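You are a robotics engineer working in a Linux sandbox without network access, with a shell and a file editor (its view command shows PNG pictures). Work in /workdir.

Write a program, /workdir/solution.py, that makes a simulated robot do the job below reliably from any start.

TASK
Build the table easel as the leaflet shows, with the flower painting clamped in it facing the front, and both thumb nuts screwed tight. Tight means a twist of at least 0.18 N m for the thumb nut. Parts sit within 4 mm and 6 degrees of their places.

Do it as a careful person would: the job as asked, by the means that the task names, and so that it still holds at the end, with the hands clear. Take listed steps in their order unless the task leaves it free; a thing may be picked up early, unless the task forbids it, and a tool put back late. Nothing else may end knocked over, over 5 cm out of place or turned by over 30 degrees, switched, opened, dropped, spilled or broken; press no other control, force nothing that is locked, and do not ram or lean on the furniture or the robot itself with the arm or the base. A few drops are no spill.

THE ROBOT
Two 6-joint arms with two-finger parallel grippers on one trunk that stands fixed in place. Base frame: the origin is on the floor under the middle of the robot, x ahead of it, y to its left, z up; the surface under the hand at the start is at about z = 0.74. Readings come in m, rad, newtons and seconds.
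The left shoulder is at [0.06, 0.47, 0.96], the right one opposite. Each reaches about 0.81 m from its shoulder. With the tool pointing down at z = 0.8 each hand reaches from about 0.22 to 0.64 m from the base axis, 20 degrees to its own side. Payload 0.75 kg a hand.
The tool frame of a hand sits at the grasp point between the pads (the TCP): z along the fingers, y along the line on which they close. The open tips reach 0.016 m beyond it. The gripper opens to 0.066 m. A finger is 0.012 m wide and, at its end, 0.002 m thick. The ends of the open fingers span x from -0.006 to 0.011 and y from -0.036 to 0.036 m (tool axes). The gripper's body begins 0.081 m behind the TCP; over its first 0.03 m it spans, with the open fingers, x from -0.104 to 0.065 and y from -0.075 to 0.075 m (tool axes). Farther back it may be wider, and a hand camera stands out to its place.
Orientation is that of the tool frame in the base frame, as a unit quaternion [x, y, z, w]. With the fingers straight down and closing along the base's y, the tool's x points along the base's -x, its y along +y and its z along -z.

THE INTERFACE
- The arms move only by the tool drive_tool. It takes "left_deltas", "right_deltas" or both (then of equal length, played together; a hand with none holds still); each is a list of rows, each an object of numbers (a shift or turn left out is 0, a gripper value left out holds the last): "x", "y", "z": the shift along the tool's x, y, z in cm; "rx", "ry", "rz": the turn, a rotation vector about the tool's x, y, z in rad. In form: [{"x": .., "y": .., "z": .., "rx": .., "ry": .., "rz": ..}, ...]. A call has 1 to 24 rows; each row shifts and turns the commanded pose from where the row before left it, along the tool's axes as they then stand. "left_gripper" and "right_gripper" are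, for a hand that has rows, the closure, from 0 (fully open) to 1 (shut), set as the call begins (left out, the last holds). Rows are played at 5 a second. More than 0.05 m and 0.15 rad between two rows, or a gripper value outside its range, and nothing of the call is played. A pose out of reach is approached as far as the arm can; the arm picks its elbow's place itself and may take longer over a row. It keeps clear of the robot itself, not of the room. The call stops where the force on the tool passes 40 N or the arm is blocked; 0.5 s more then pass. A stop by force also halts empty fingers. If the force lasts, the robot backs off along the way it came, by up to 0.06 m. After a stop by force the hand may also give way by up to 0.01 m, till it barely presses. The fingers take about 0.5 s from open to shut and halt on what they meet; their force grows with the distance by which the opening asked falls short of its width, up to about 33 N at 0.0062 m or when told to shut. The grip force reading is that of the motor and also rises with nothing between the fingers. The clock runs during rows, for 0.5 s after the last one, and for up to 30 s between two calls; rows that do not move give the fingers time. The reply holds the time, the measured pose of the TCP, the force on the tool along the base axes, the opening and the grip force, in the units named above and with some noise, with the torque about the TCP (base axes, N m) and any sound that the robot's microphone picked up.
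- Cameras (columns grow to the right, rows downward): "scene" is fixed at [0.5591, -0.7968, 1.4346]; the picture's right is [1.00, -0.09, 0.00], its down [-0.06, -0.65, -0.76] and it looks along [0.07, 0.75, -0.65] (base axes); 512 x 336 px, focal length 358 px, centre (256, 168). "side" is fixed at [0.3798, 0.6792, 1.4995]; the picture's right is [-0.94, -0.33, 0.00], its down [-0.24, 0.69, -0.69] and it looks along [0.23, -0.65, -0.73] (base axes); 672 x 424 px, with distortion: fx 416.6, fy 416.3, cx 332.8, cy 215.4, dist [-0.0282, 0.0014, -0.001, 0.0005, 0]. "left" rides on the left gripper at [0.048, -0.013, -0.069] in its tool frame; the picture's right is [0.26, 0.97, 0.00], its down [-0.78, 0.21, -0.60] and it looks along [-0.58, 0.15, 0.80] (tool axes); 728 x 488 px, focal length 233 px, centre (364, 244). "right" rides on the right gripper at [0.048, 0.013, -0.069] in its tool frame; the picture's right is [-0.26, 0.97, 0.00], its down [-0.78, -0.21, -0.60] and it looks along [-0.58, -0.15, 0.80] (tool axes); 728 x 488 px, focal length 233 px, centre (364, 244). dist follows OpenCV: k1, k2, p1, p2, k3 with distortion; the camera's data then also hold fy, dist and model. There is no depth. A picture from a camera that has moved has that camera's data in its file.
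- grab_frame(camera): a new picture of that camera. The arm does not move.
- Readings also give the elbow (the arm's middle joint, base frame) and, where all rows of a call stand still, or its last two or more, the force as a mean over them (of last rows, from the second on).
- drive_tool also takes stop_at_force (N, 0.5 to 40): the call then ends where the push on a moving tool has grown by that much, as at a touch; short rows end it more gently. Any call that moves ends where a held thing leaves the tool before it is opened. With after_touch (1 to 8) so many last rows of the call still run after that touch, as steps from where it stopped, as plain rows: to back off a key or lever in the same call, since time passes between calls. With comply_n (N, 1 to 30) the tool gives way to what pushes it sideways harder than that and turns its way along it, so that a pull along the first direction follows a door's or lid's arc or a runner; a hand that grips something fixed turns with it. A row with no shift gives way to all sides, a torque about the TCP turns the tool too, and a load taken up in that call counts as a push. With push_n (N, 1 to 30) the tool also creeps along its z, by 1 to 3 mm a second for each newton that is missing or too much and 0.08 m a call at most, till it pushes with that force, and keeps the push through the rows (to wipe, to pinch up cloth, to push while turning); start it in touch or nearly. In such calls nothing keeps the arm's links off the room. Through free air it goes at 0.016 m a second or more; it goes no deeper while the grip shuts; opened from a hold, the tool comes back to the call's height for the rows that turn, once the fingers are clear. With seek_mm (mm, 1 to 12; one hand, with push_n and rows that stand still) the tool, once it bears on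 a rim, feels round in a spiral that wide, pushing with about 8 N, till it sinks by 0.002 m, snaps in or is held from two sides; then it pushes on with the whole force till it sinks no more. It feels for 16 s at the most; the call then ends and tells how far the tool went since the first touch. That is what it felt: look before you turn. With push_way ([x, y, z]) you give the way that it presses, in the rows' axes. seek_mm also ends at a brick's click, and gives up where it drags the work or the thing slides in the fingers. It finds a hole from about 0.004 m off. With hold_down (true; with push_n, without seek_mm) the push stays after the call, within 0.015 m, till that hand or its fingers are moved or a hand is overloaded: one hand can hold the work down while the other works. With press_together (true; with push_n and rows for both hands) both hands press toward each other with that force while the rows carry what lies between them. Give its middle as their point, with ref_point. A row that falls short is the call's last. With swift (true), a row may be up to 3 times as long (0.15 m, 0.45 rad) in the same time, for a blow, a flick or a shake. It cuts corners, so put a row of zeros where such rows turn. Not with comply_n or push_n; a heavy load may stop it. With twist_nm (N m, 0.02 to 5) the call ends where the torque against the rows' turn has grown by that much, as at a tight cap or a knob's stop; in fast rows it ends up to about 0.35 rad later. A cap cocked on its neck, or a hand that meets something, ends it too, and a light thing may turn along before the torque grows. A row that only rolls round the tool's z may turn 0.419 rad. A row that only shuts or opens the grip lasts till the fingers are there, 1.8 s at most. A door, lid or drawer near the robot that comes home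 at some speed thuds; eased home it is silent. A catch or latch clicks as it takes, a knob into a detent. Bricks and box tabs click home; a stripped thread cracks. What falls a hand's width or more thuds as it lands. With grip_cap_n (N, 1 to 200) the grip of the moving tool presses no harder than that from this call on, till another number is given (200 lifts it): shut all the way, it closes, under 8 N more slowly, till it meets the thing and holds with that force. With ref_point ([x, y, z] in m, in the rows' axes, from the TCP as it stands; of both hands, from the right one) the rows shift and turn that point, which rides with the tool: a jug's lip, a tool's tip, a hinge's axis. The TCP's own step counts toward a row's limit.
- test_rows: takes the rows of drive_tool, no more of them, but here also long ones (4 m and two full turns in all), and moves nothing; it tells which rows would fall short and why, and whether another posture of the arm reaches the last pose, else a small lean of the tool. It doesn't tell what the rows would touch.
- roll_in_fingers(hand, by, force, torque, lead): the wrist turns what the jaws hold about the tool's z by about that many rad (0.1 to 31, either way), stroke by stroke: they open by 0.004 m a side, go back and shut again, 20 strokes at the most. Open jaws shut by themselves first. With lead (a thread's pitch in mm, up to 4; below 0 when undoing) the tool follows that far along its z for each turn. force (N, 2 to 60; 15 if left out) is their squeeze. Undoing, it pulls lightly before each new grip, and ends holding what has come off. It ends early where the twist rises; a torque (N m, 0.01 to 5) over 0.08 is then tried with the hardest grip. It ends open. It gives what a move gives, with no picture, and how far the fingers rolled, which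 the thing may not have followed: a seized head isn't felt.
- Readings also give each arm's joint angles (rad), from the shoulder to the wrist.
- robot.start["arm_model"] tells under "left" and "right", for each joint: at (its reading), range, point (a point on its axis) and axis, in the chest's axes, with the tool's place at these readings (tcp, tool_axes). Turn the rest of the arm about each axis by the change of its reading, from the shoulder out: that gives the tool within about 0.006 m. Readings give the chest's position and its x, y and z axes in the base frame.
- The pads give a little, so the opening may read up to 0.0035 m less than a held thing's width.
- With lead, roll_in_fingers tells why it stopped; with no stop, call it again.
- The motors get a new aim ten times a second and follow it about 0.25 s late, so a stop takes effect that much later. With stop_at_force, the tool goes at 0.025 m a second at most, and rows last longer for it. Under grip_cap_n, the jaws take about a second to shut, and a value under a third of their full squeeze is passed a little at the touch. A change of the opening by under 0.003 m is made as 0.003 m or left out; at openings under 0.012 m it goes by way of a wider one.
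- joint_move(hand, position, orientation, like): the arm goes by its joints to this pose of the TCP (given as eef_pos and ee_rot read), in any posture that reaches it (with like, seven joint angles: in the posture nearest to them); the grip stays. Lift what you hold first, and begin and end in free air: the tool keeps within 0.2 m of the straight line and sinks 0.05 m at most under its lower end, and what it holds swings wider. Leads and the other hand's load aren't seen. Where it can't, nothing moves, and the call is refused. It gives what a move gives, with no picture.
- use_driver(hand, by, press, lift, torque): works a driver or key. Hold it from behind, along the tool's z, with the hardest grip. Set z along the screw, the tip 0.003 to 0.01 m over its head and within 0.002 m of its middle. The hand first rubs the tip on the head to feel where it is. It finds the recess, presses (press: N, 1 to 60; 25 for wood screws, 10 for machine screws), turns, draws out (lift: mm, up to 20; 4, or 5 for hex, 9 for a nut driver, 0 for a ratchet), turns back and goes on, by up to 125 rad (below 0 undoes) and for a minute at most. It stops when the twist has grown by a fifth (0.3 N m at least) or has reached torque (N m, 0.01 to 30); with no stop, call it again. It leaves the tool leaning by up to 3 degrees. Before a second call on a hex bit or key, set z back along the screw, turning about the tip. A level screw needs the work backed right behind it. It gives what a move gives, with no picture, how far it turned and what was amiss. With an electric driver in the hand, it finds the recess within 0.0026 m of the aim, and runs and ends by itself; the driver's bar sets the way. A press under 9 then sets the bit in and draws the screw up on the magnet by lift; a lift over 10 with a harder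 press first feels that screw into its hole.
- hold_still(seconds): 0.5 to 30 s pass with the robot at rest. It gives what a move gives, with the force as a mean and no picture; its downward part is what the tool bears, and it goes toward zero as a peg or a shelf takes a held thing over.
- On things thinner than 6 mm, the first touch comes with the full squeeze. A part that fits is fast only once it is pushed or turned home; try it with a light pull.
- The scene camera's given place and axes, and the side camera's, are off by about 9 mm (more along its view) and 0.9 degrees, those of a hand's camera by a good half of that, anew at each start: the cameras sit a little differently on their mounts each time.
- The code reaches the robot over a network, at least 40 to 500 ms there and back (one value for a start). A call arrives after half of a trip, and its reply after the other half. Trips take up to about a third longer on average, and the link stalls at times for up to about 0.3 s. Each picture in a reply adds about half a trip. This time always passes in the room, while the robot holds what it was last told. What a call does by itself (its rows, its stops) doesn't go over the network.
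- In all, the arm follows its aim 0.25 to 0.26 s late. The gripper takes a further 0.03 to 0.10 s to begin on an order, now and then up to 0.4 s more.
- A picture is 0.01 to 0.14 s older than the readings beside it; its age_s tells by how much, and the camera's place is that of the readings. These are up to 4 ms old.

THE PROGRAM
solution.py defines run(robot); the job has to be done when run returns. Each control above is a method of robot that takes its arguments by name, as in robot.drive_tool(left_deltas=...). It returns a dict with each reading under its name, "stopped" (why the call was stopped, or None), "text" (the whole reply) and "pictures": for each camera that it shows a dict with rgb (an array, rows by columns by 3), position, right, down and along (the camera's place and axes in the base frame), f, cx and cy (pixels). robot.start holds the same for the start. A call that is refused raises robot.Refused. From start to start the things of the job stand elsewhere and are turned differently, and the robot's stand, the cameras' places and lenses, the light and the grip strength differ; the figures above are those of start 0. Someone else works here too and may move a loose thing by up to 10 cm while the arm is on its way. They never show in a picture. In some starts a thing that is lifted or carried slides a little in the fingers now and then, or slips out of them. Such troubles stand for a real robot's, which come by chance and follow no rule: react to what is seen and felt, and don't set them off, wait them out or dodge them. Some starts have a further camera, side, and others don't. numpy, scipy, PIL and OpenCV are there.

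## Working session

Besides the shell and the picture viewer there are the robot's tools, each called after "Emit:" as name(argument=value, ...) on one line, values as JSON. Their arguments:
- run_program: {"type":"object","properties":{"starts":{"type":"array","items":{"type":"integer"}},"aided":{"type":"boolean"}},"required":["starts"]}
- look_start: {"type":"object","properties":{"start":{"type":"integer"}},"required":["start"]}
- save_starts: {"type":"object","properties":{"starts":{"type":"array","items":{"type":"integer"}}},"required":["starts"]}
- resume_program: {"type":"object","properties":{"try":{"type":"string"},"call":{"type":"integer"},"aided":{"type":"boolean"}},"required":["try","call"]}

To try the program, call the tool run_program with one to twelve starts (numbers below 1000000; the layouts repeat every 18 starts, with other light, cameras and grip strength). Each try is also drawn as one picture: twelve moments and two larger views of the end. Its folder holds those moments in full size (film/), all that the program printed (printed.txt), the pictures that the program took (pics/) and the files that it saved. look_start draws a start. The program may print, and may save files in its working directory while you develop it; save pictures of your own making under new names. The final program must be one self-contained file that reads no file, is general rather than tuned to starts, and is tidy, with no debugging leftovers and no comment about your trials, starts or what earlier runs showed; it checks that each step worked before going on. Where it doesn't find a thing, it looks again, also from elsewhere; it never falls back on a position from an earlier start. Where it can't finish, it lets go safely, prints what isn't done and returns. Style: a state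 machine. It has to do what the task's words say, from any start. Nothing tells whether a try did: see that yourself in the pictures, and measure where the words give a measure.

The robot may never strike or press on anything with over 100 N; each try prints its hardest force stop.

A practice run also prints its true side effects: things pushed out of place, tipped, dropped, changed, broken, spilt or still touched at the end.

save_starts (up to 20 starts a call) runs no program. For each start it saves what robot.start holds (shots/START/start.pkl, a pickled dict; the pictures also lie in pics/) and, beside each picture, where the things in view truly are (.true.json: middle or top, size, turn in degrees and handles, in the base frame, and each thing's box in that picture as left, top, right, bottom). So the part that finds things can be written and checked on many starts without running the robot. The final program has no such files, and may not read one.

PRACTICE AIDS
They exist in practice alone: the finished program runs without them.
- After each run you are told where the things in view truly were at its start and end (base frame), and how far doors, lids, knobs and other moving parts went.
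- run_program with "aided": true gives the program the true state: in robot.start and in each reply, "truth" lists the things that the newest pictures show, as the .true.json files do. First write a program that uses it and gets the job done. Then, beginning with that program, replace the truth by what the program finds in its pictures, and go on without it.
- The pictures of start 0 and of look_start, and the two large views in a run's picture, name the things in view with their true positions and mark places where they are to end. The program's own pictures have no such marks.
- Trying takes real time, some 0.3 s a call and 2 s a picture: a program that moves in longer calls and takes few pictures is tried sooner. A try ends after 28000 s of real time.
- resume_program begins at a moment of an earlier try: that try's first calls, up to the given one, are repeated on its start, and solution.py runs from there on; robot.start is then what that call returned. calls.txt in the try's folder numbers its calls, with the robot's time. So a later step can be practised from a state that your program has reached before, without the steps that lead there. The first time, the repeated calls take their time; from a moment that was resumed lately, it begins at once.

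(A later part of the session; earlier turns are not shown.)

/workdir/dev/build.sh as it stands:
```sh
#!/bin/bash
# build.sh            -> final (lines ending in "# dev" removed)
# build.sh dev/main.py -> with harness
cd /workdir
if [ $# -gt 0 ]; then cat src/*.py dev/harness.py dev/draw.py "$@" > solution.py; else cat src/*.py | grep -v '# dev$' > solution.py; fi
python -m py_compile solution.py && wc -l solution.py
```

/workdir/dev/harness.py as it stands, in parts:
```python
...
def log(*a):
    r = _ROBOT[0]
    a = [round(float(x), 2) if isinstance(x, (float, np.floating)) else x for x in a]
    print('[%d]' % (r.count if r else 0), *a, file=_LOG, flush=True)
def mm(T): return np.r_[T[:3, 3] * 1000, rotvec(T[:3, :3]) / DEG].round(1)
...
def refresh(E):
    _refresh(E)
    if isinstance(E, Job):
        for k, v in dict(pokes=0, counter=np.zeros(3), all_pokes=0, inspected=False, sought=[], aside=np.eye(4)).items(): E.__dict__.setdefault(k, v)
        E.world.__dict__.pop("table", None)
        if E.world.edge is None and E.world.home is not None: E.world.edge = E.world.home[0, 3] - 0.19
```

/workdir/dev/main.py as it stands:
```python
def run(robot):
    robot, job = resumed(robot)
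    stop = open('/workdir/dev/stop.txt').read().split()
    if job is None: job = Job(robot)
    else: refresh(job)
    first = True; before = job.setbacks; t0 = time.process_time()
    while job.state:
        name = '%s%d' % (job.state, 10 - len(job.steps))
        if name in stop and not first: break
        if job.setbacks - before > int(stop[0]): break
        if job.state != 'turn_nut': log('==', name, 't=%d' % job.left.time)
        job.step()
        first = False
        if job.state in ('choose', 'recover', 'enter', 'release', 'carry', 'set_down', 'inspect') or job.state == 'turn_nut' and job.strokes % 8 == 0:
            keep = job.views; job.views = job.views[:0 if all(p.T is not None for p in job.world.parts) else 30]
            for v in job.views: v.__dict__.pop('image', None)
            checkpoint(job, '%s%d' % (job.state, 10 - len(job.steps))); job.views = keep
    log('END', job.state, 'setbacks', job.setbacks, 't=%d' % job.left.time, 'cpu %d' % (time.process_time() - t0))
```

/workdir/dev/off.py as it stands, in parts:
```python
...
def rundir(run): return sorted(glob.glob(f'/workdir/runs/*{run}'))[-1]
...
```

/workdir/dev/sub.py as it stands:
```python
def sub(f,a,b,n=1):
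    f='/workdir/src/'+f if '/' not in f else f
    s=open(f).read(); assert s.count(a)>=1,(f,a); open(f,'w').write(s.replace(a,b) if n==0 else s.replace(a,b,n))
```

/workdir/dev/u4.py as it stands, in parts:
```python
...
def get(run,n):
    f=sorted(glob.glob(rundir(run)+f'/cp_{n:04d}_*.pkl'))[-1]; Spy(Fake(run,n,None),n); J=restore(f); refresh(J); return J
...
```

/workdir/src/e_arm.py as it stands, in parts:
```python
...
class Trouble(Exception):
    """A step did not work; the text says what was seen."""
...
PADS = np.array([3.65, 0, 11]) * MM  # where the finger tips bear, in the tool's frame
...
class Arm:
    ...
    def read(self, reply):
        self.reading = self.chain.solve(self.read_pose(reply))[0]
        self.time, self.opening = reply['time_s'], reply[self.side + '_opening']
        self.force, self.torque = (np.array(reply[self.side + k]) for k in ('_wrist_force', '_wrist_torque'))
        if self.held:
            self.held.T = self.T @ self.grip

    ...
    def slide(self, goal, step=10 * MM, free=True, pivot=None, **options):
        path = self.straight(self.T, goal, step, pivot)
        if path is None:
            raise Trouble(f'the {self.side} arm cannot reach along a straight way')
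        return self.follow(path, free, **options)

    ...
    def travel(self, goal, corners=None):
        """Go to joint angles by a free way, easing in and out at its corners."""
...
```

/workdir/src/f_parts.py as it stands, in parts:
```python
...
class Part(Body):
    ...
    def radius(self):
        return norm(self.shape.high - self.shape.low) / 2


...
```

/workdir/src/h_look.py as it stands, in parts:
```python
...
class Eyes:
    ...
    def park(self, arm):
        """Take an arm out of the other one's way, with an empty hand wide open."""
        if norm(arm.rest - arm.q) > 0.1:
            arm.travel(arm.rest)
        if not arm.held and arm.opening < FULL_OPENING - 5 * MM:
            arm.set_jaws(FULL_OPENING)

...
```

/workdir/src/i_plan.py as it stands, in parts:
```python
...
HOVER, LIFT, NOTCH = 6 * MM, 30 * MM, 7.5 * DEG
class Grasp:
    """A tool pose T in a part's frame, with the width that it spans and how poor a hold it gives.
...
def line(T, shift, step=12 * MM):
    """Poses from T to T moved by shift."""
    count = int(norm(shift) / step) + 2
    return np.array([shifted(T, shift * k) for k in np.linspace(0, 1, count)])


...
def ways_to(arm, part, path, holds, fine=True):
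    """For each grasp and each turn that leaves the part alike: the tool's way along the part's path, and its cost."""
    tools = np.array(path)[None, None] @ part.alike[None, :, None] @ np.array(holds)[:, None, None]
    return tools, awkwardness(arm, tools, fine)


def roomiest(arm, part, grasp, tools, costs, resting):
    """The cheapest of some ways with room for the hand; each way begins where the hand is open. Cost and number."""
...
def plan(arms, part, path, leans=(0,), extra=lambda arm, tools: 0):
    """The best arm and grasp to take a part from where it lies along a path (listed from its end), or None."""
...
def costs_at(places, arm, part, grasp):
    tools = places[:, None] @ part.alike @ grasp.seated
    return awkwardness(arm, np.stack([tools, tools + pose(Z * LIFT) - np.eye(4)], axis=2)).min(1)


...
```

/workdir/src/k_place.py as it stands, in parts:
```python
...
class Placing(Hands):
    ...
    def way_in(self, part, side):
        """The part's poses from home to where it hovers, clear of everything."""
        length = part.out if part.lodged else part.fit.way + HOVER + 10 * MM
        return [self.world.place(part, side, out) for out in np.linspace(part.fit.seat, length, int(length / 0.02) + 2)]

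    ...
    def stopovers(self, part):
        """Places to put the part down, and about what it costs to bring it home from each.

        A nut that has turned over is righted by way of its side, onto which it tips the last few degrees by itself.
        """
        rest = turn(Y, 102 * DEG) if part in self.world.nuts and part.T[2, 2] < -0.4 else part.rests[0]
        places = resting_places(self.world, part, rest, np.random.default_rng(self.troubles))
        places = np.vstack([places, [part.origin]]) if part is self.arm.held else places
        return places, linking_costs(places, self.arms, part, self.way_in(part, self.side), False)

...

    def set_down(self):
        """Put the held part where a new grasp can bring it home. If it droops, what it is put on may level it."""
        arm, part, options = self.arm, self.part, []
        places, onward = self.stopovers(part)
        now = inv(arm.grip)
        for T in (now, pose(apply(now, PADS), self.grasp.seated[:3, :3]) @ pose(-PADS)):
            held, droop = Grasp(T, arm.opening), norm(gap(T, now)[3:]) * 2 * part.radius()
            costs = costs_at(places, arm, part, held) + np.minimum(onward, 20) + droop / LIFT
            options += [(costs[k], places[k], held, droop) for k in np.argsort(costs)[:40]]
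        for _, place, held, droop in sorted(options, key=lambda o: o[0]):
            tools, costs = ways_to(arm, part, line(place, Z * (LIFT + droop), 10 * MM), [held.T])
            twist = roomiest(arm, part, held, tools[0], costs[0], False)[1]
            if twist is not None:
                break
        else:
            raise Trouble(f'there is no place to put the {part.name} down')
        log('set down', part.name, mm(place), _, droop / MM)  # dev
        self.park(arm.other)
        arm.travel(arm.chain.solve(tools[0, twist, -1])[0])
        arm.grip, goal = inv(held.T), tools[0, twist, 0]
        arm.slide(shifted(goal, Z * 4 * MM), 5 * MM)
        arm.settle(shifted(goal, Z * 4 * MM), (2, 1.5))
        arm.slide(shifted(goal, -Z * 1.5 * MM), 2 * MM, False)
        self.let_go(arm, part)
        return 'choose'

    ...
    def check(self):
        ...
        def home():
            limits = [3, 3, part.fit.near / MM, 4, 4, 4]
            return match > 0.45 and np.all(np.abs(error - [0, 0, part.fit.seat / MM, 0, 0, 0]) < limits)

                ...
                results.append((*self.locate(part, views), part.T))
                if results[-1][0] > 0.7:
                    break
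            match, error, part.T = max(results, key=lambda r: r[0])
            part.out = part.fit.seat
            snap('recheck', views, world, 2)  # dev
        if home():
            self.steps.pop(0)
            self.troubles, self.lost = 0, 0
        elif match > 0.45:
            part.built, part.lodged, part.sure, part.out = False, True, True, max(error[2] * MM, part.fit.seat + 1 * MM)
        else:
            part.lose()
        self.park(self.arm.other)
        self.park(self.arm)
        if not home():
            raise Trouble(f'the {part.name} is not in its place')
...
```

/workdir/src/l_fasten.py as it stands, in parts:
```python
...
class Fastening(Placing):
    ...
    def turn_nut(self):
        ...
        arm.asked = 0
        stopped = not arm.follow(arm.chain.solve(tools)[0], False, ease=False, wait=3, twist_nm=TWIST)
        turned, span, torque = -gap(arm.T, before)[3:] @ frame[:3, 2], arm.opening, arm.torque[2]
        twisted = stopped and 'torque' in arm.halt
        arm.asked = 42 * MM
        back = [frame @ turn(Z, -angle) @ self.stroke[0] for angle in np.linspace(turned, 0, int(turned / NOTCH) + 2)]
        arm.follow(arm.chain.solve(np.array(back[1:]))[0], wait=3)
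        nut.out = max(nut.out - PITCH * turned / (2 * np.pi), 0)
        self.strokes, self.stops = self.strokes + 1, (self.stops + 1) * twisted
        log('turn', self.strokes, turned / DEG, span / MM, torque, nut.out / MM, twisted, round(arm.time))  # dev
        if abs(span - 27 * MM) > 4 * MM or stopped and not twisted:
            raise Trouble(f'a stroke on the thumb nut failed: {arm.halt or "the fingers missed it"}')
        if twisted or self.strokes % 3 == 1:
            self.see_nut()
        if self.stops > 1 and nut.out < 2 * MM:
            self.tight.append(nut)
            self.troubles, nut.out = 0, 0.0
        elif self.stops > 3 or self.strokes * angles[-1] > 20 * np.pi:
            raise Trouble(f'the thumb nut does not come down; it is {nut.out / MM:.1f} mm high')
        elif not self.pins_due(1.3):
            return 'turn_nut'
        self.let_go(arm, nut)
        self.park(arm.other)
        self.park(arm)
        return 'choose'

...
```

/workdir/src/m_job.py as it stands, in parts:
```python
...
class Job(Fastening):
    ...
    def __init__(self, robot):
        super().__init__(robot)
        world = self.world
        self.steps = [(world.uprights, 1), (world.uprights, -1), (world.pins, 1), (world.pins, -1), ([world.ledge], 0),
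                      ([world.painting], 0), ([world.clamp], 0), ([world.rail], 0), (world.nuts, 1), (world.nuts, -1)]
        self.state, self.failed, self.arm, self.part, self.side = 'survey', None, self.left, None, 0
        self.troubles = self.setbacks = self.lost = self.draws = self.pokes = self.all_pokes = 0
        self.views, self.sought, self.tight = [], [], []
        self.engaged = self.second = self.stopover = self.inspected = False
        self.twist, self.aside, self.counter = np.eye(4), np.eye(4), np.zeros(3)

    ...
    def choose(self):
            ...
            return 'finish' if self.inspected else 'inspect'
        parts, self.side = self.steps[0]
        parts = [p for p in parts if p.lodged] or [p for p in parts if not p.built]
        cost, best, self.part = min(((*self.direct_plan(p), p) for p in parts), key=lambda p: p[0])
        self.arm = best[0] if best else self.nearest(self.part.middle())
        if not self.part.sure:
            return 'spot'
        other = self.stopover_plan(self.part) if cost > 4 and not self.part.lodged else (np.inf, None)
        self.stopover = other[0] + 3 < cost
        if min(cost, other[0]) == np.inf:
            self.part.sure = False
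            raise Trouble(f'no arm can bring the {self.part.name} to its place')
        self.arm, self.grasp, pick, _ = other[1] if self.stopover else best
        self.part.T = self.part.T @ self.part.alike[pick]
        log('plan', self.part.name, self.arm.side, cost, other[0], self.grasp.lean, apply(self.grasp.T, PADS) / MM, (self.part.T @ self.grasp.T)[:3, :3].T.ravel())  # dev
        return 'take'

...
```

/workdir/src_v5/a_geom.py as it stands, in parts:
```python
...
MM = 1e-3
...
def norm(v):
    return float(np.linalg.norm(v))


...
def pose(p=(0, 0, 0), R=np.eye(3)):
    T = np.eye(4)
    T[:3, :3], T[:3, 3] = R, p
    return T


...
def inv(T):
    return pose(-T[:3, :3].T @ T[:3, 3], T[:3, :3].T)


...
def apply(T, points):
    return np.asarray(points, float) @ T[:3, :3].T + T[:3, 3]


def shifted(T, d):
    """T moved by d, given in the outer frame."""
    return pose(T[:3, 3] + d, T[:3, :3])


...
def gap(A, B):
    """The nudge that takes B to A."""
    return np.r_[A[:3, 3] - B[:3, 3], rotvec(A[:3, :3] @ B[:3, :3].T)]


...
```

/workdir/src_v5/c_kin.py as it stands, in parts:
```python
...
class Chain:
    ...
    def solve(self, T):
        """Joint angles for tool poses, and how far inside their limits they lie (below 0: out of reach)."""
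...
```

```bash
cd /workdir && for s in 300 303 305 306 307; do echo "--- $s"; awk '/DROP/{c=9} c>0 && /DROP|seek |spot |plan |set down|TROUBLE/{print; c--; if ($0 ~ / plan /) c=0}' runs/057_start$s/log.txt | sed 's/ba[0-9]* //' | cut -c1-135; done; grep "^\[[0-9]*\] ==" runs/057_start303/log.txt | awk '{print $3}' | uniq -c | awk '{printf "%s ", $2}' | cut -c1-2500
```

```text
--- 300
[241] DROP stop pin at [ 515.7 -227.7  844.3] height 82.75
[243] TROUBLE the stop pin has left the fingers
[255] seek stop pin [ 455.7 -234.4  749.7] pa96 up74 le96 cl98 he99 ra130 st88 st77 th85 th64
[260] spot stop pin 0.93 [ 0.4 -1.3 -0.1] 1.47
[261] plan stop pin right 1.85 inf 0 [ 0.  0. 27.] [-0.9 -0.1 -0.4 -0.2  1.   0.   0.4  0.1 -0.9]
[413] DROP ledge at [449.3 358.8 896.6] height 138.29
[415] TROUBLE the ledge has left the fingers
[423] seek ledge [432.  354.3 746.6] pa96 up74 le0 cl98 he99 ra130 th85 th64
[429] seek ledge [450.  357.5 760. ] pa96 up74 le99 cl98 he99 ra130 th85 th64
[434] spot ledge 1.04 [0.1 0.2 0.3] 0.09
[435] plan ledge left 3.24 inf 0 [-7.5 92.  14. ] [ 0.1  0.5 -0.9  1.  -0.2 -0.  -0.1 -0.9 -0.5]
[611] DROP clamp at [493.5 365.  917.8] height 163.27
[613] TROUBLE the clamp has left the fingers
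[626] seek clamp [512.7 347.  746.1] up74 cl96 he99 ra130 th85 th64
[632] spot clamp 1.03 [ 0.1 -1.2  1. ] 0.24
[633] plan clamp left 0.69 inf 0 [-7.5  0.  11. ] [-0.1 -0.7  0.7 -1.   0.1 -0.  -0.1 -0.7 -0.7]
--- 303
[112] DROP upright at [ 483.3 -328.9  815.6] height 49.78
[114] TROUBLE the upright has left the fingers
[125] seek upright [ 497.  -200.5  765.5] pa85 up80 le96 cl98 up95 up98 he99 ra132 st85 st80 th85 th85
[130] spot upright 1.03 [ 1.3 -0.3  0. ] 0.53
[135] spot upright 1.0 [1.7 0.4 0.3] 0.07
[136] plan upright right 0.17 inf 0 [  0.   0. 130.] [-0.1 -1.   0.1 -1.   0.1 -0.   0.  -0.1 -1. ]
[1007] DROP clamp at [510.7 210.4 817.9] height 58.91
[1009] TROUBLE the clamp has left the fingers
[1023] seek clamp [516.7 201.8 749.7] up80 cl98 he99 ra132 th85 th85
[1028] spot clamp 1.04 [-0.2 -0.   0.5] 0.1
[1029] plan clamp left 1.22 inf 0 [-7.5 30.  11. ] [ 0.  -0.7  0.7 -1.  -0.  -0.   0.  -0.7 -0.7]
[1225] DROP thumb nut at [ 386.8 -356.1  900.4] height 142.29
[1227] TROUBLE the thumb nut has left the fingers
[1239] seek thumb nut [ 417.4 -347.1  750.2] up80 ra132 th89 th80
[1244] spot thumb nut 0.75 [ 0.2 -0.1 -0.9] 1.05
[1245] plan thumb nut right 0.66 inf 0 [ 0.  0. 11.] [ 0.4 -0.5  0.8 -0.8 -0.7  0.   0.5 -0.6 -0.6]
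--- 305
[234] DROP stop pin at [ 382.9 -281.3  830.9] height 73.23
[236] TROUBLE the stop pin has left the fingers
[249] seek stop pin [ 389.5 -278.6  741.6] pa95 up66 le96 cl97 he98 ra128 st77 st68 th96 th91
[254] spot stop pin 0.86 [-0.3  0.3  1.2] 0.65
[255] plan stop pin right 1.78 inf 0 [ 0.  0. 27.] [ 1.  -0.2 -0.3 -0.2 -1.  -0.  -0.3  0.  -1. ]
[330] DROP stop pin at [ 439.6 -209.3  811. ] height 46.8
[332] TROUBLE the stop pin has left the fingers
[344] seek stop pin [ 437.  -212.3  749.3] pa95 up66 le96 cl97 he98 ra128 st85 th96 th91
[349] spot stop pin 0.86 [-0.4 -0.1 -0.4] 0.56
[350] plan stop pin right 8.94 10.53 0 [ 0.  0. 27.] [ 0.   1.   0.3  1.  -0.   0.   0.   0.3 -1. ]
[716] DROP head rail at [580.4 289.7 805.6] height 48.83
[718] TROUBLE the head rail has left the fingers
[732] seek head rail [570.7 294.8 749.1] up66 he98 ra128 th96 th91
[750] spot head rail 1.04 [ 0.1 -0.   1. ] 0.26
[751] plan head rail left 0.54 inf 0 [ 0.  0. 10.] [-0.  -0.7  0.7 -1.   0.  -0.  -0.  -0.7 -0.7]
[1037] DROP thumb nut at [ 504.6 -264.3  840.6] height 83.48
[1039] TROUBLE the thumb nut has left the fingers
[1052] seek thumb nut [ 442.  -301.6  748.8] up66 ra128 th90
[1100] spot thumb nut 0.68 [0.4 0.2 0.4] 1.12
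[1101] plan thumb nut right 0.92 inf 0 [ 0.  0. 11.] [ 0.1 -0.6 -0.8 -1.  -0.2  0.  -0.2  0.8 -0.6]
--- 306
[196] DROP upright at [ 594.5 -286.1  876.1] height 113.21
[198] TROUBLE the upright has left the fingers
[211] seek upright [ 618.5 -149.1  763.8] pa93 up71 le87 cl98 up0 he99 ra133 st82 st70 th84 th76
[216] seek upright [ 595.7 -344.4  765.9] pa93 up71 le87 cl98 up94 he99 ra133 st82 st70 th84 th76
[221] spot upright 1.01 [-0.9 -1.1  1.1] 0.25
[222] plan upright right 0.29 inf 0 [  0.   0. 130.] [ 0.  -1.  -0.1 -1.  -0.  -0.   0.   0.1 -1. ]
[457] DROP ledge at [497.7 296.8 906.9] height 146.25
[459] TROUBLE the ledge has left the fingers
[467] seek ledge [480.8 295.1 747.6] pa93 up71 le0 cl98 he99 ra133 th84 th76
[472] seek ledge [497.5 295.  760. ] pa93 up71 le94 cl98 he99 ra133 th84 th76
[477] spot ledge 1.03 [-0.4  0.1  0.2] 0.36
[478] plan ledge left 1.64 inf 0 [-7.5 84.  14. ] [ 0.  -0.7  0.7 -1.  -0.  -0.   0.  -0.7 -0.7]
[691] DROP clamp at [536.2 299.4 879.7] height 123.19
[693] TROUBLE the clamp has left the fingers
[702] seek clamp [558.7 291.5 747.6] up71 cl0 he99 ra133 th84 th76
[707] seek clamp [535. 300. 760.] up71 cl98 he99 ra133 th84 th76
[712] spot clamp 1.04 [ 0.1  0.  -0.2] 0.15
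[713] plan clamp left 1.62 inf 0 [-7.5 15.  11. ] [-0.  -0.7  0.7 -1.   0.  -0.  -0.  -0.7 -0.7]
[811] DROP head rail at [568.9 345.5 856.2] height 101.79
[813] TROUBLE the head rail has left the fingers
[827] seek head rail [621.1 288.  747.8] up71 he98 ra133 th84 th76
[832] spot head rail 1.0 [-0.1  0.  -0.5] 2.2
[833] plan head rail left 1.87 inf 0 [ 0. 15. 10.] [-0.2 -0.6 -0.8 -0.9  0.4 -0.   0.3  0.7 -0.6]
[1189] DROP thumb nut at [ 572.8 -180.6  926.9] height 172.49
[1191] TROUBLE the thumb nut has left the fingers
[1203] seek thumb nut [ 487.5 -303.3  747.4] up71 ra133 th0
[1210] seek thumb nut [ 579.  -135.4  751. ] up71 ra133 th87
[1216] spot thumb nut 0.91 [ 0.2 -0.3  0.5] 1.08
[1217] plan thumb nut right 6.45 0.98 0 [0. 0. 6.] [ 0.2  0.8  0.5  0.9 -0.3  0.2  0.3  0.5 -0.8]
--- 307
[297] DROP stop pin at [ 469.6 -146.6  822.9] height 65.18
[299] TROUBLE the stop pin has left the fingers
[311] seek stop pin [ 452.9 -157.9  741. ] pa94 up76 le98 cl96 he98 ra130 st91 th87 th73
[317] spot stop pin 0.92 [-0.1  0.5 -0.1] 0.43
[318] plan stop pin right 1.56 inf 0 [ 0.  0. 27.] [ 0.2 -1.   0.  -1.  -0.2 -0.   0.   0.  -1. ]
[595] DROP clamp at [546.5 289.4 826.7] height 70.39
[597] TROUBLE the clamp has left the fingers
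[610] seek clamp [552.6 282.9 747.3] up76 cl93 he98 ra130 th87 th73
[629] spot clamp 1.02 [ 0.8 -0.1  0.2] 0.63
[630] plan clamp left 1.41 inf 0 [-7.5 15.  11. ] [ 0.  -0.7  0.7 -1.  -0.  -0.   0.  -0.7 -0.7]
[1020] DROP thumb nut at [ 473.7 -339.3  886.2] height 126.73
[1022] TROUBLE the thumb nut has left the fingers
[1034] seek thumb nut [ 488.3 -308.5  748.6] up76 ra130 th83
[1039] spot thumb nut 0.85 [ 0.1  0.3 -0.2] 0.57
[1040] plan thumb nut right 1.05 inf 0 [ 0.  0. 11.] [-0.4 -0.5 -0.8 -0.8  0.6 -0.   0.5  0.6 -0.6]
survey0 choose0 draw_base0 choose0 spot0 choose0 take0 carry0 recover0 choose0 seek0 choose0 spot0 choose0 spot0 choose0 take0 carry0 align0 enter0 insert0 release0 check0 choose1 take1 carry1 align1 enter1 insert1 release1 check1 choose2 spot2 choose2 take2 carry2 align2 enter2 insert2 release2 check2 choose3 see_pin3 choose3 spot3 choose3 take3 carry3 align3 enter3 insert3 release3 check3 choose4 see_pin4 choose4 see_pin4 choose4 spot4 choose4 take4 set_down4 choose4 spot4 choose4 take4 set_down4 choose4 spot4 choose4 take4 set_down4 choose4 spot4 choose4 take4 set_down4 choose4 spot4 choose4 take4 set_down4 choose4 spot4 choose4 see_pin4 choose4 see_pin4 choose4 take4 set_down4 choose4 spot4 choose4 take4 set_down4 choose4 spot4 choose4 take4 set_down4 choose4 spot4 choose4 take4 set_down4 choose4 spot4 choose4 take4 set_down4 choose4 see_pin4 choose4 see_pin4 choose4 spot4 choose4 take4 set_down4 choose4 spot4 choose4 take4 set_down4 choose4 spot4 choose4 take4 set_down4 choose4 spot4 choose4 take4 set_down4 choose4 spot4 choose4 take4 set_down4 choose4 see_pin4 choose4 see_pin4 choose4 spot4 choose4 take4 carry4 align4 enter4 insert4 release4 check4 choose5 spot5 choose5 take5 carry5 align5 enter5 insert5 release5 check5 choose6 see_pin6 choose6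 see_pin6 choose6 spot6 choose6 take6 carry6 recover6 choose6 seek6 choose6 spot6 choose6 take6 carry6 align6 enter6 insert6 release6 check6 choose7 spot7 choose7 take7 carry7 align7 enter7 insert7 release7 check7 choose8 see_pin8 press_pin8 see_pin8 choose8 see_pin8 choose8 spot8 choose8 spot8 choose8 take8 carry8 recover8 choose8 seek8 choose8 spot8 choose8 take8 carry8 align8 enter8 insert8 release8 check8 choose9 grip_nut9 choose9 see_pin9 choose9 see_pin9 press_pin9 recover9 choose9 see_pin9 choose9 grip_nut9 choose9 see_pin9 choose9 see_pin9 choose9 take9 carry9 align9 enter9 insert9 release9 check9 choose10 grip_nut10 choose10 see_pin10 press_pin10 see_pin10 choose10 see_pin10 choose10 grip_nut10 choose10 inspect10 choose10 see_pin10 press_pin10 see_pin10 choose10 see_pin10 press_pin10 see_pin10 choose10 finish10 
```

```bash
cd /workdir && grep -E "plan ledge|set down ledge|spot ledge|\] hold" runs/057_start303/log.txt | sed -n '1,60p' | grep -A40 -m1 "spot ledge" | cut -c1-170 | head -36; for r in runs/04[5-9]_* runs/05[067]_*; do [ -f $r/log.txt ] && echo -n "$(basename $r | sed 's/_start/_/'):$(grep -c 'set down' $r/log.txt) "; done
```

```text
[413] spot ledge 1.03 [ 0.1 -1.2  0.3] 0.4
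[414] plan ledge left 30.37 1.64 0 [-7.5  0.  14. ] [ 0.1 -1.   0.3 -1.  -0.1 -0.   0.  -0.3 -1. ]
[427] hold [0.79] 200 [ 0.2 -0.4 -0.2  0.5  0.   0.1]
[428] set down ledge [447.5 172.5 749.3   0.    0.   -0.4] 1.45 0.0
[441] spot ledge 1.04 [ 0.1  0.1 -0.6] 0.6
[442] plan ledge left 8.08 2.73 0 [-7.5  0.  14. ] [ 0.   1.   0.3  1.  -0.   0.   0.   0.3 -1. ]
[453] hold [0.95] 193 [ 0.1  0.1 -0.3  0.1  0.1 -0.1]
[454] set down ledge [447.5 172.5 749.3   0.    0.   -0.4] 1.45 0.0
[463] spot ledge 1.01 [ 0.4 -0.1 -0.2] 0.51
[464] plan ledge left 8.26 2.88 0 [ -7.5 -84.   14. ] [ 0.   1.  -0.3  1.  -0.   0.   0.  -0.3 -1. ]
[476] hold [0.78] 200 [-0.1  0.  -0.2 -0.3 -0.1 -0. ]
[477] set down ledge [447.5 172.5 749.3   0.    0.   -0.4] 1.45 0.0
[486] spot ledge 1.03 [-0.6 -0.1  0.2] 0.41
[487] plan ledge left 8.81 2.88 0 [ -7.5 -84.   14. ] [-0.  -1.   0.3 -1.   0.  -0.   0.  -0.3 -1. ]
[499] hold [0.95] 200 [-0.2  0.6 -0.   0.2 -0.   0.3]
[500] set down ledge [447.5 172.5 749.3   0.    0.   -0.4] 1.45 0.0
[509] spot ledge 1.02 [-0.7 -0.  -0.4] 0.41
[510] plan ledge left 7.42 2.88 0 [ -7.5 -84.   14. ] [-0. -1. -0. -1.  0. -0.  0.  0. -1.]
[523] hold [0.85] 200 [-0.2  0.2 -0.   0.3  0.   0.1]
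[524] set down ledge [447.5 172.5 749.3   0.    0.   -0.4] 1.45 0.0
[534] spot ledge 1.02 [-0.8  0.1 -1.2] 0.54
[546] plan ledge left 8.23 2.87 0 [ -7.5 -84.   14. ] [-0. -1. -0. -1.  0. -0.  0.  0. -1.]
[560] hold [0.84] 200 [ 0.1 -0.9 -0.1  0.  -0.1 -0.3]
[561] set down ledge [447.5 172.5 749.3   0.    0.   -0.4] 1.44 0.0
[570] spot ledge 1.03 [-0.4 -0.2 -0.5] 0.47
[571] plan ledge left 7.2 3.31 0 [ -7.5 -84.   14. ] [ 0.   1.  -0.1  1.  -0.   0.   0.  -0.1 -1. ]
[587] hold [0.8] 200 [-0.2 -0.2 -0.6 -0.2 -0.1 -0. ]
[588] set down ledge [447.5 172.5 749.3   0.    0.   -0.4] 1.44 0.0
[598] spot ledge 0.99 [ 0.1 -0.  -0.3] 0.52
[599] plan ledge left 8.92 2.87 0 [ -7.5 -84.   14. ] [-0. -1. -0. -1.  0. -0.  0.  0. -1.]
[612] hold [0.84] 200 [ 0.1 -0.5 -0.   0.   0.  -0.1]
[613] set down ledge [447.5 172.5 749.3   0.    0.   -0.4] 1.44 0.0
[624] spot ledge 1.0 [-0.4 -0.4 -0.5] 0.69
[625] plan ledge left 6.89 2.72 0 [-7.5  0.  14. ] [-0.   1.   0.3  1.  -0.   0.   0.   0.3 -1. ]
[640] hold [0.96] 187 [-0.4  1.4 -0.2  0.1 -0.1 -0. ]
[641] set down ledge [447.5 172.5 749.3   0.    0.   -0.4] 1.44 0.0
045_13:1 045_14:1 045_15:1 045_16:0 045_18:1 047_10:0 047_12:1 047_17:1 047_3:0 047_8:0 047_9:2 048_36:1 048_38:0 048_40:0 048_41:1 048_43:0 048_47:0 048_49:1 048_52:0 049_49:0 050_100:0 050_101:0 050_102:1 050_103:3 050_104:1 050_105:1 050_106:0 050_107:0 050_108:0 050_109:0 050_110:1 050_111:0 056_112:1 056_113:0 056_114:1 056_115:0 056_116:0 056_117:0 056_122:1 056_125:1 056_200:0 056_201:0 056_219:1 056_221:2 057_300:0 057_301:0 057_302:0 057_303:15 057_304:0 057_305:0 057_306:2 057_307:0 
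```

```bash
cd /workdir && cat > /tmp/e8.py <<'E'
exec(open('/workdir/dev/sub.py').read())
s=open('/workdir/src/k_place.py').read()
a=s.index("    def set_down(self):"); b=s.index("        arm.slide(shifted(goal, Z * 4 * MM), 5 * MM)")
s=s[:a]+'''    def best_rest(self):
        """The tool's way up from where the held part is best put down, and the grasp with which it will lie there.

        If the part droops, what it is put on may level it.
        """
        arm, part, options, checked = self.arm, self.part, [], []
        (places, onward), now, aloft = self.stopovers(part), inv(arm.grip), part.T
        for T in (now, pose(apply(now, PADS), self.grasp.seated[:3, :3]) @ pose(-PADS)):
            held, droop = Grasp(T, arm.opening), norm(gap(T, now)[3:]) * 2 * part.radius()
            costs = costs_at(places, arm, part, held) + np.minimum(onward, 20) + droop / LIFT
            options += [(costs[k], places[k], held, droop) for k in np.argsort(costs)[:40]]
        for bound, place, held, droop in sorted(options, key=lambda o: o[0]):
            if len(checked) == 12 or any(cost < bound + 1.5 for cost, _, _ in checked):
                break
            tools, costs = ways_to(arm, part, line(place, Z * (LIFT + droop), 10 * MM), [held.T])
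            cost, twist = roomiest(arm, part, held, tools[0], costs[0], False)
            if twist is not None:
                part.T = place
                cost += min(plan(self.arms, part, self.way_in(part, self.side))[0], 20) + droop / LIFT
                part.T = aloft
                checked.append((cost, tools[0, twist], held))
                log('rest', mm(place), bound, cost, droop / MM)  # dev
        if not checked:
            raise Trouble(f'there is no place to put the {part.name} down')
        return min(checked, key=lambda c: c[0])[1:]

    def set_down(self):
        """Put the held part where a new grasp can bring it home."""
        arm, part, (tools, held) = self.arm, self.part, self.best_rest()
        log('set down', part.name, mm(tools[0] @ inv(held.T)))  # dev
        self.regrasps += 1
        self.park(arm.other)
        arm.travel(arm.chain.solve(tools[-1])[0])
        arm.grip, goal = inv(held.T), tools[0]
'''+s[b:]
open('/workdir/src/k_place.py','w').write(s)
sub('k_place.py',"np.random.default_rng(self.troubles))","np.random.default_rng([self.troubles, self.regrasps]))")
sub('k_place.py',"self.troubles, self.lost = 0, 0","self.troubles = self.lost = self.regrasps = 0")
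sub('m_job.py',"self.troubles = self.setbacks = self.lost = self.draws = self.pokes = self.all_pokes = 0",
"self.troubles = self.setbacks = self.lost = self.regrasps = self.draws = self.pokes = self.all_pokes = 0")
sub('m_job.py','''        self.stopover = other[0] + 3 < cost
        if min(cost, other[0]) == np.inf:''','''        self.stopover = other[0] + 3 * (1 + self.regrasps) < cost
        if min(cost, other[0]) == np.inf or self.regrasps > 12:''')
sub('l_fasten.py','''        self.strokes, self.stops = self.strokes + 1, (self.stops + 1) * twisted
''','''        self.strokes, self.stops, self.wound = self.strokes + 1, (self.stops + 1) * twisted, self.wound + angles[-1]
''')
sub('l_fasten.py','''            self.troubles, nut.out = 0, 0.0
        elif self.stops > 3 or self.strokes * angles[-1] > 20 * np.pi:
''','''            self.troubles, self.wound, nut.out = 0, 0.0, 0.0
        elif self.stops > 3 or self.wound > 24 * np.pi:
            self.wound = 0.0
''')
sub('m_job.py',"self.twist, self.aside, self.counter = np.eye(4), np.eye(4), np.zeros(3)","self.twist, self.aside, self.counter, self.wound = np.eye(4), np.eye(4), np.zeros(3), 0.0")
E
python /tmp/e8.py; sed -i 's/dict(pokes=0, counter/dict(regrasps=0, wound=0.0, pokes=0, counter/' dev/harness.py; ls runs/057_start303 | grep "set_down" | head -3 | cut -c1-30
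cat > dev/u34.py <<'E'
exec(open('/workdir/dev/u4.py').read().split("if __name__")[0])
for run in sys.argv[1:]:
  for f in sorted(glob.glob(rundir(run)+'/cp_*set_down*'))[:2]:
    n=int(os.path.basename(f)[3:7]); J=get(run,n); t=time.process_time(); print(run,n,J.part.name); J.best_rest(); print('%.0f s'%(time.process_time()-t))
E
python dev/u34.py 057_start303 057_start306 050_start103 056_start221 047_start9 | cut -c1-120
```

```text
cp_0428_set_down4@9455_4325_18
cp_0454_set_down4@10059_4411_1
cp_0477_set_down4@10560_4382_9
057_start303 428 ledge
[428] rest [447.5 172.5 749.3   0.    0.   -0.4] 1.45 10.62 0.0
[428] rest [455.  197.5 749.3   0.    0.   -0.4] 1.45 23.63 0.0
[428] rest [450.  207.5 749.3   0.    0.   -0.4] 1.45 2.83 0.0
2 s
057_start303 454 ledge
[454] rest [447.5 172.5 749.3   0.    0.   -0.4] 1.45 10.61 0.0
[454] rest [455.  197.5 749.3   0.    0.   -0.4] 1.45 24.74 0.0
[454] rest [450.  207.5 749.3   0.    0.   -0.4] 1.45 2.86 0.0
2 s
057_start306 586 painting
[586] rest [507.5 287.5 747.7   0.    0.    0.4] 2.77 2.77 0.0
1 s
057_start306 1232 thumb nut
[1232] rest [ 510.4 -371.7  763.1  -27.    99.3   21.9] 0.0 0.08 0.0
7 s
050_start103 466 stop pin
[466] rest [ 558.4 -244.6  754.8  105.4   36.2 -105.4] 1.85 27.63 0.0
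[466] rest [ 589.3 -320.2  754.8  123.2    8.5 -123.2] 1.85 25.76 0.0
[466] rest [ 614.3 -340.2  754.7  123.2    8.5 -123.2] 1.85 33.2 0.0
[466] rest [ 571.4 -155.5  754.7  119.    16.1 -119. ] 1.85 24.58 0.0
[466] rest [ 571.8 -217.7  754.7  123.2    8.5 -123.2] 1.85 24.11 0.0
[466] rest [ 604.3 -230.2  754.7  123.2    8.5 -123.2] 1.85 24.44 0.0
[466] rest [ 549.3 -322.7  754.8  123.2    8.5 -123.2] 1.85 24.67 0.0
[466] rest [ 626.9 -242.9  754.7  100.6   42.1 -100.6] 1.85 23.98 0.0
[466] rest [ 621.9 -320.4  754.7  100.6   42.1 -100.6] 1.85 22.7 0.0
[466] rest [ 616.9 -210.4  754.7  100.6   42.1 -100.6] 1.85 23.52 0.0
[466] rest [ 534.4 -315.4  754.8  100.6   42.1 -100.6] 1.85 22.95 0.0
[466] rest [ 578.9 -238.   754.7  119.    16.1 -119. ] 1.85 30.01 0.0
6 s
050_start103 879 thumb nut
[879] rest [ 462.5  -47.5  740.    -0.    -0.  -157.1] 0.02 1.42 0.0
6 s
056_start221 127 upright
[127] rest [383.6 195.  746.9  68.8  69.6 -68.8] 0.38 9.81 0.0
[127] rest [386.1 200.  746.9  68.8  69.6 -68.8] 0.52 9.95 0.0
[127] rest [412.7 201.6 746.9  74.3  65.9 -74.3] 0.58 10.01 0.0
[127] rest [386.1 202.5 746.9  68.8  69.6 -68.8] 0.58 10.01 0.0
[127] rest [383.6 205.  746.9  68.8  69.6 -68.8] 0.6 10.03 0.0
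[127] rest [383.6 195.  746.9  68.8  69.6 -68.8] 0.62 8.54 7.51
[127] rest [412.7 204.1 746.9  74.3  65.9 -74.3] 0.65 10.07 0.0
[127] rest [386.1 205.  746.9  68.8  69.6 -68.8] 0.65 10.08 0.0
[127] rest [391.1 202.5 746.9  68.8  69.6 -68.8] 0.68 10.11 0.0
[127] rest [412.7 206.6 746.9  74.3  65.9 -74.3] 0.72 10.15 0.0
[127] rest [386.1 200.  746.9  68.8  69.6 -68.8] 0.75 8.67 7.51
[127] rest [396.1 202.5 746.9  68.8  69.6 -68.8] 0.8 10.23 0.0
6 s
056_start221 715 thumb nut
[715] rest [400.  -35.  740.    0.    0.  -89.4] 0.01 0.79 0.0
8 s
047_start9 574 painting
[574] rest [505.  270.  746.3   0.    0.   -0.8] 2.72 2.44 0.0
1 s
047_start9 784 thumb nut
[784] rest [457.5 -75.  740.    0.    0.  -83.3] 0.06 1.25 0.0
7 s
```

```bash
cd /workdir && echo "14" > dev/stop.txt; dev/build.sh dev/main.py; rm -rf src_v6; cp -r src src_v6
```

```text
2771 solution.py
```

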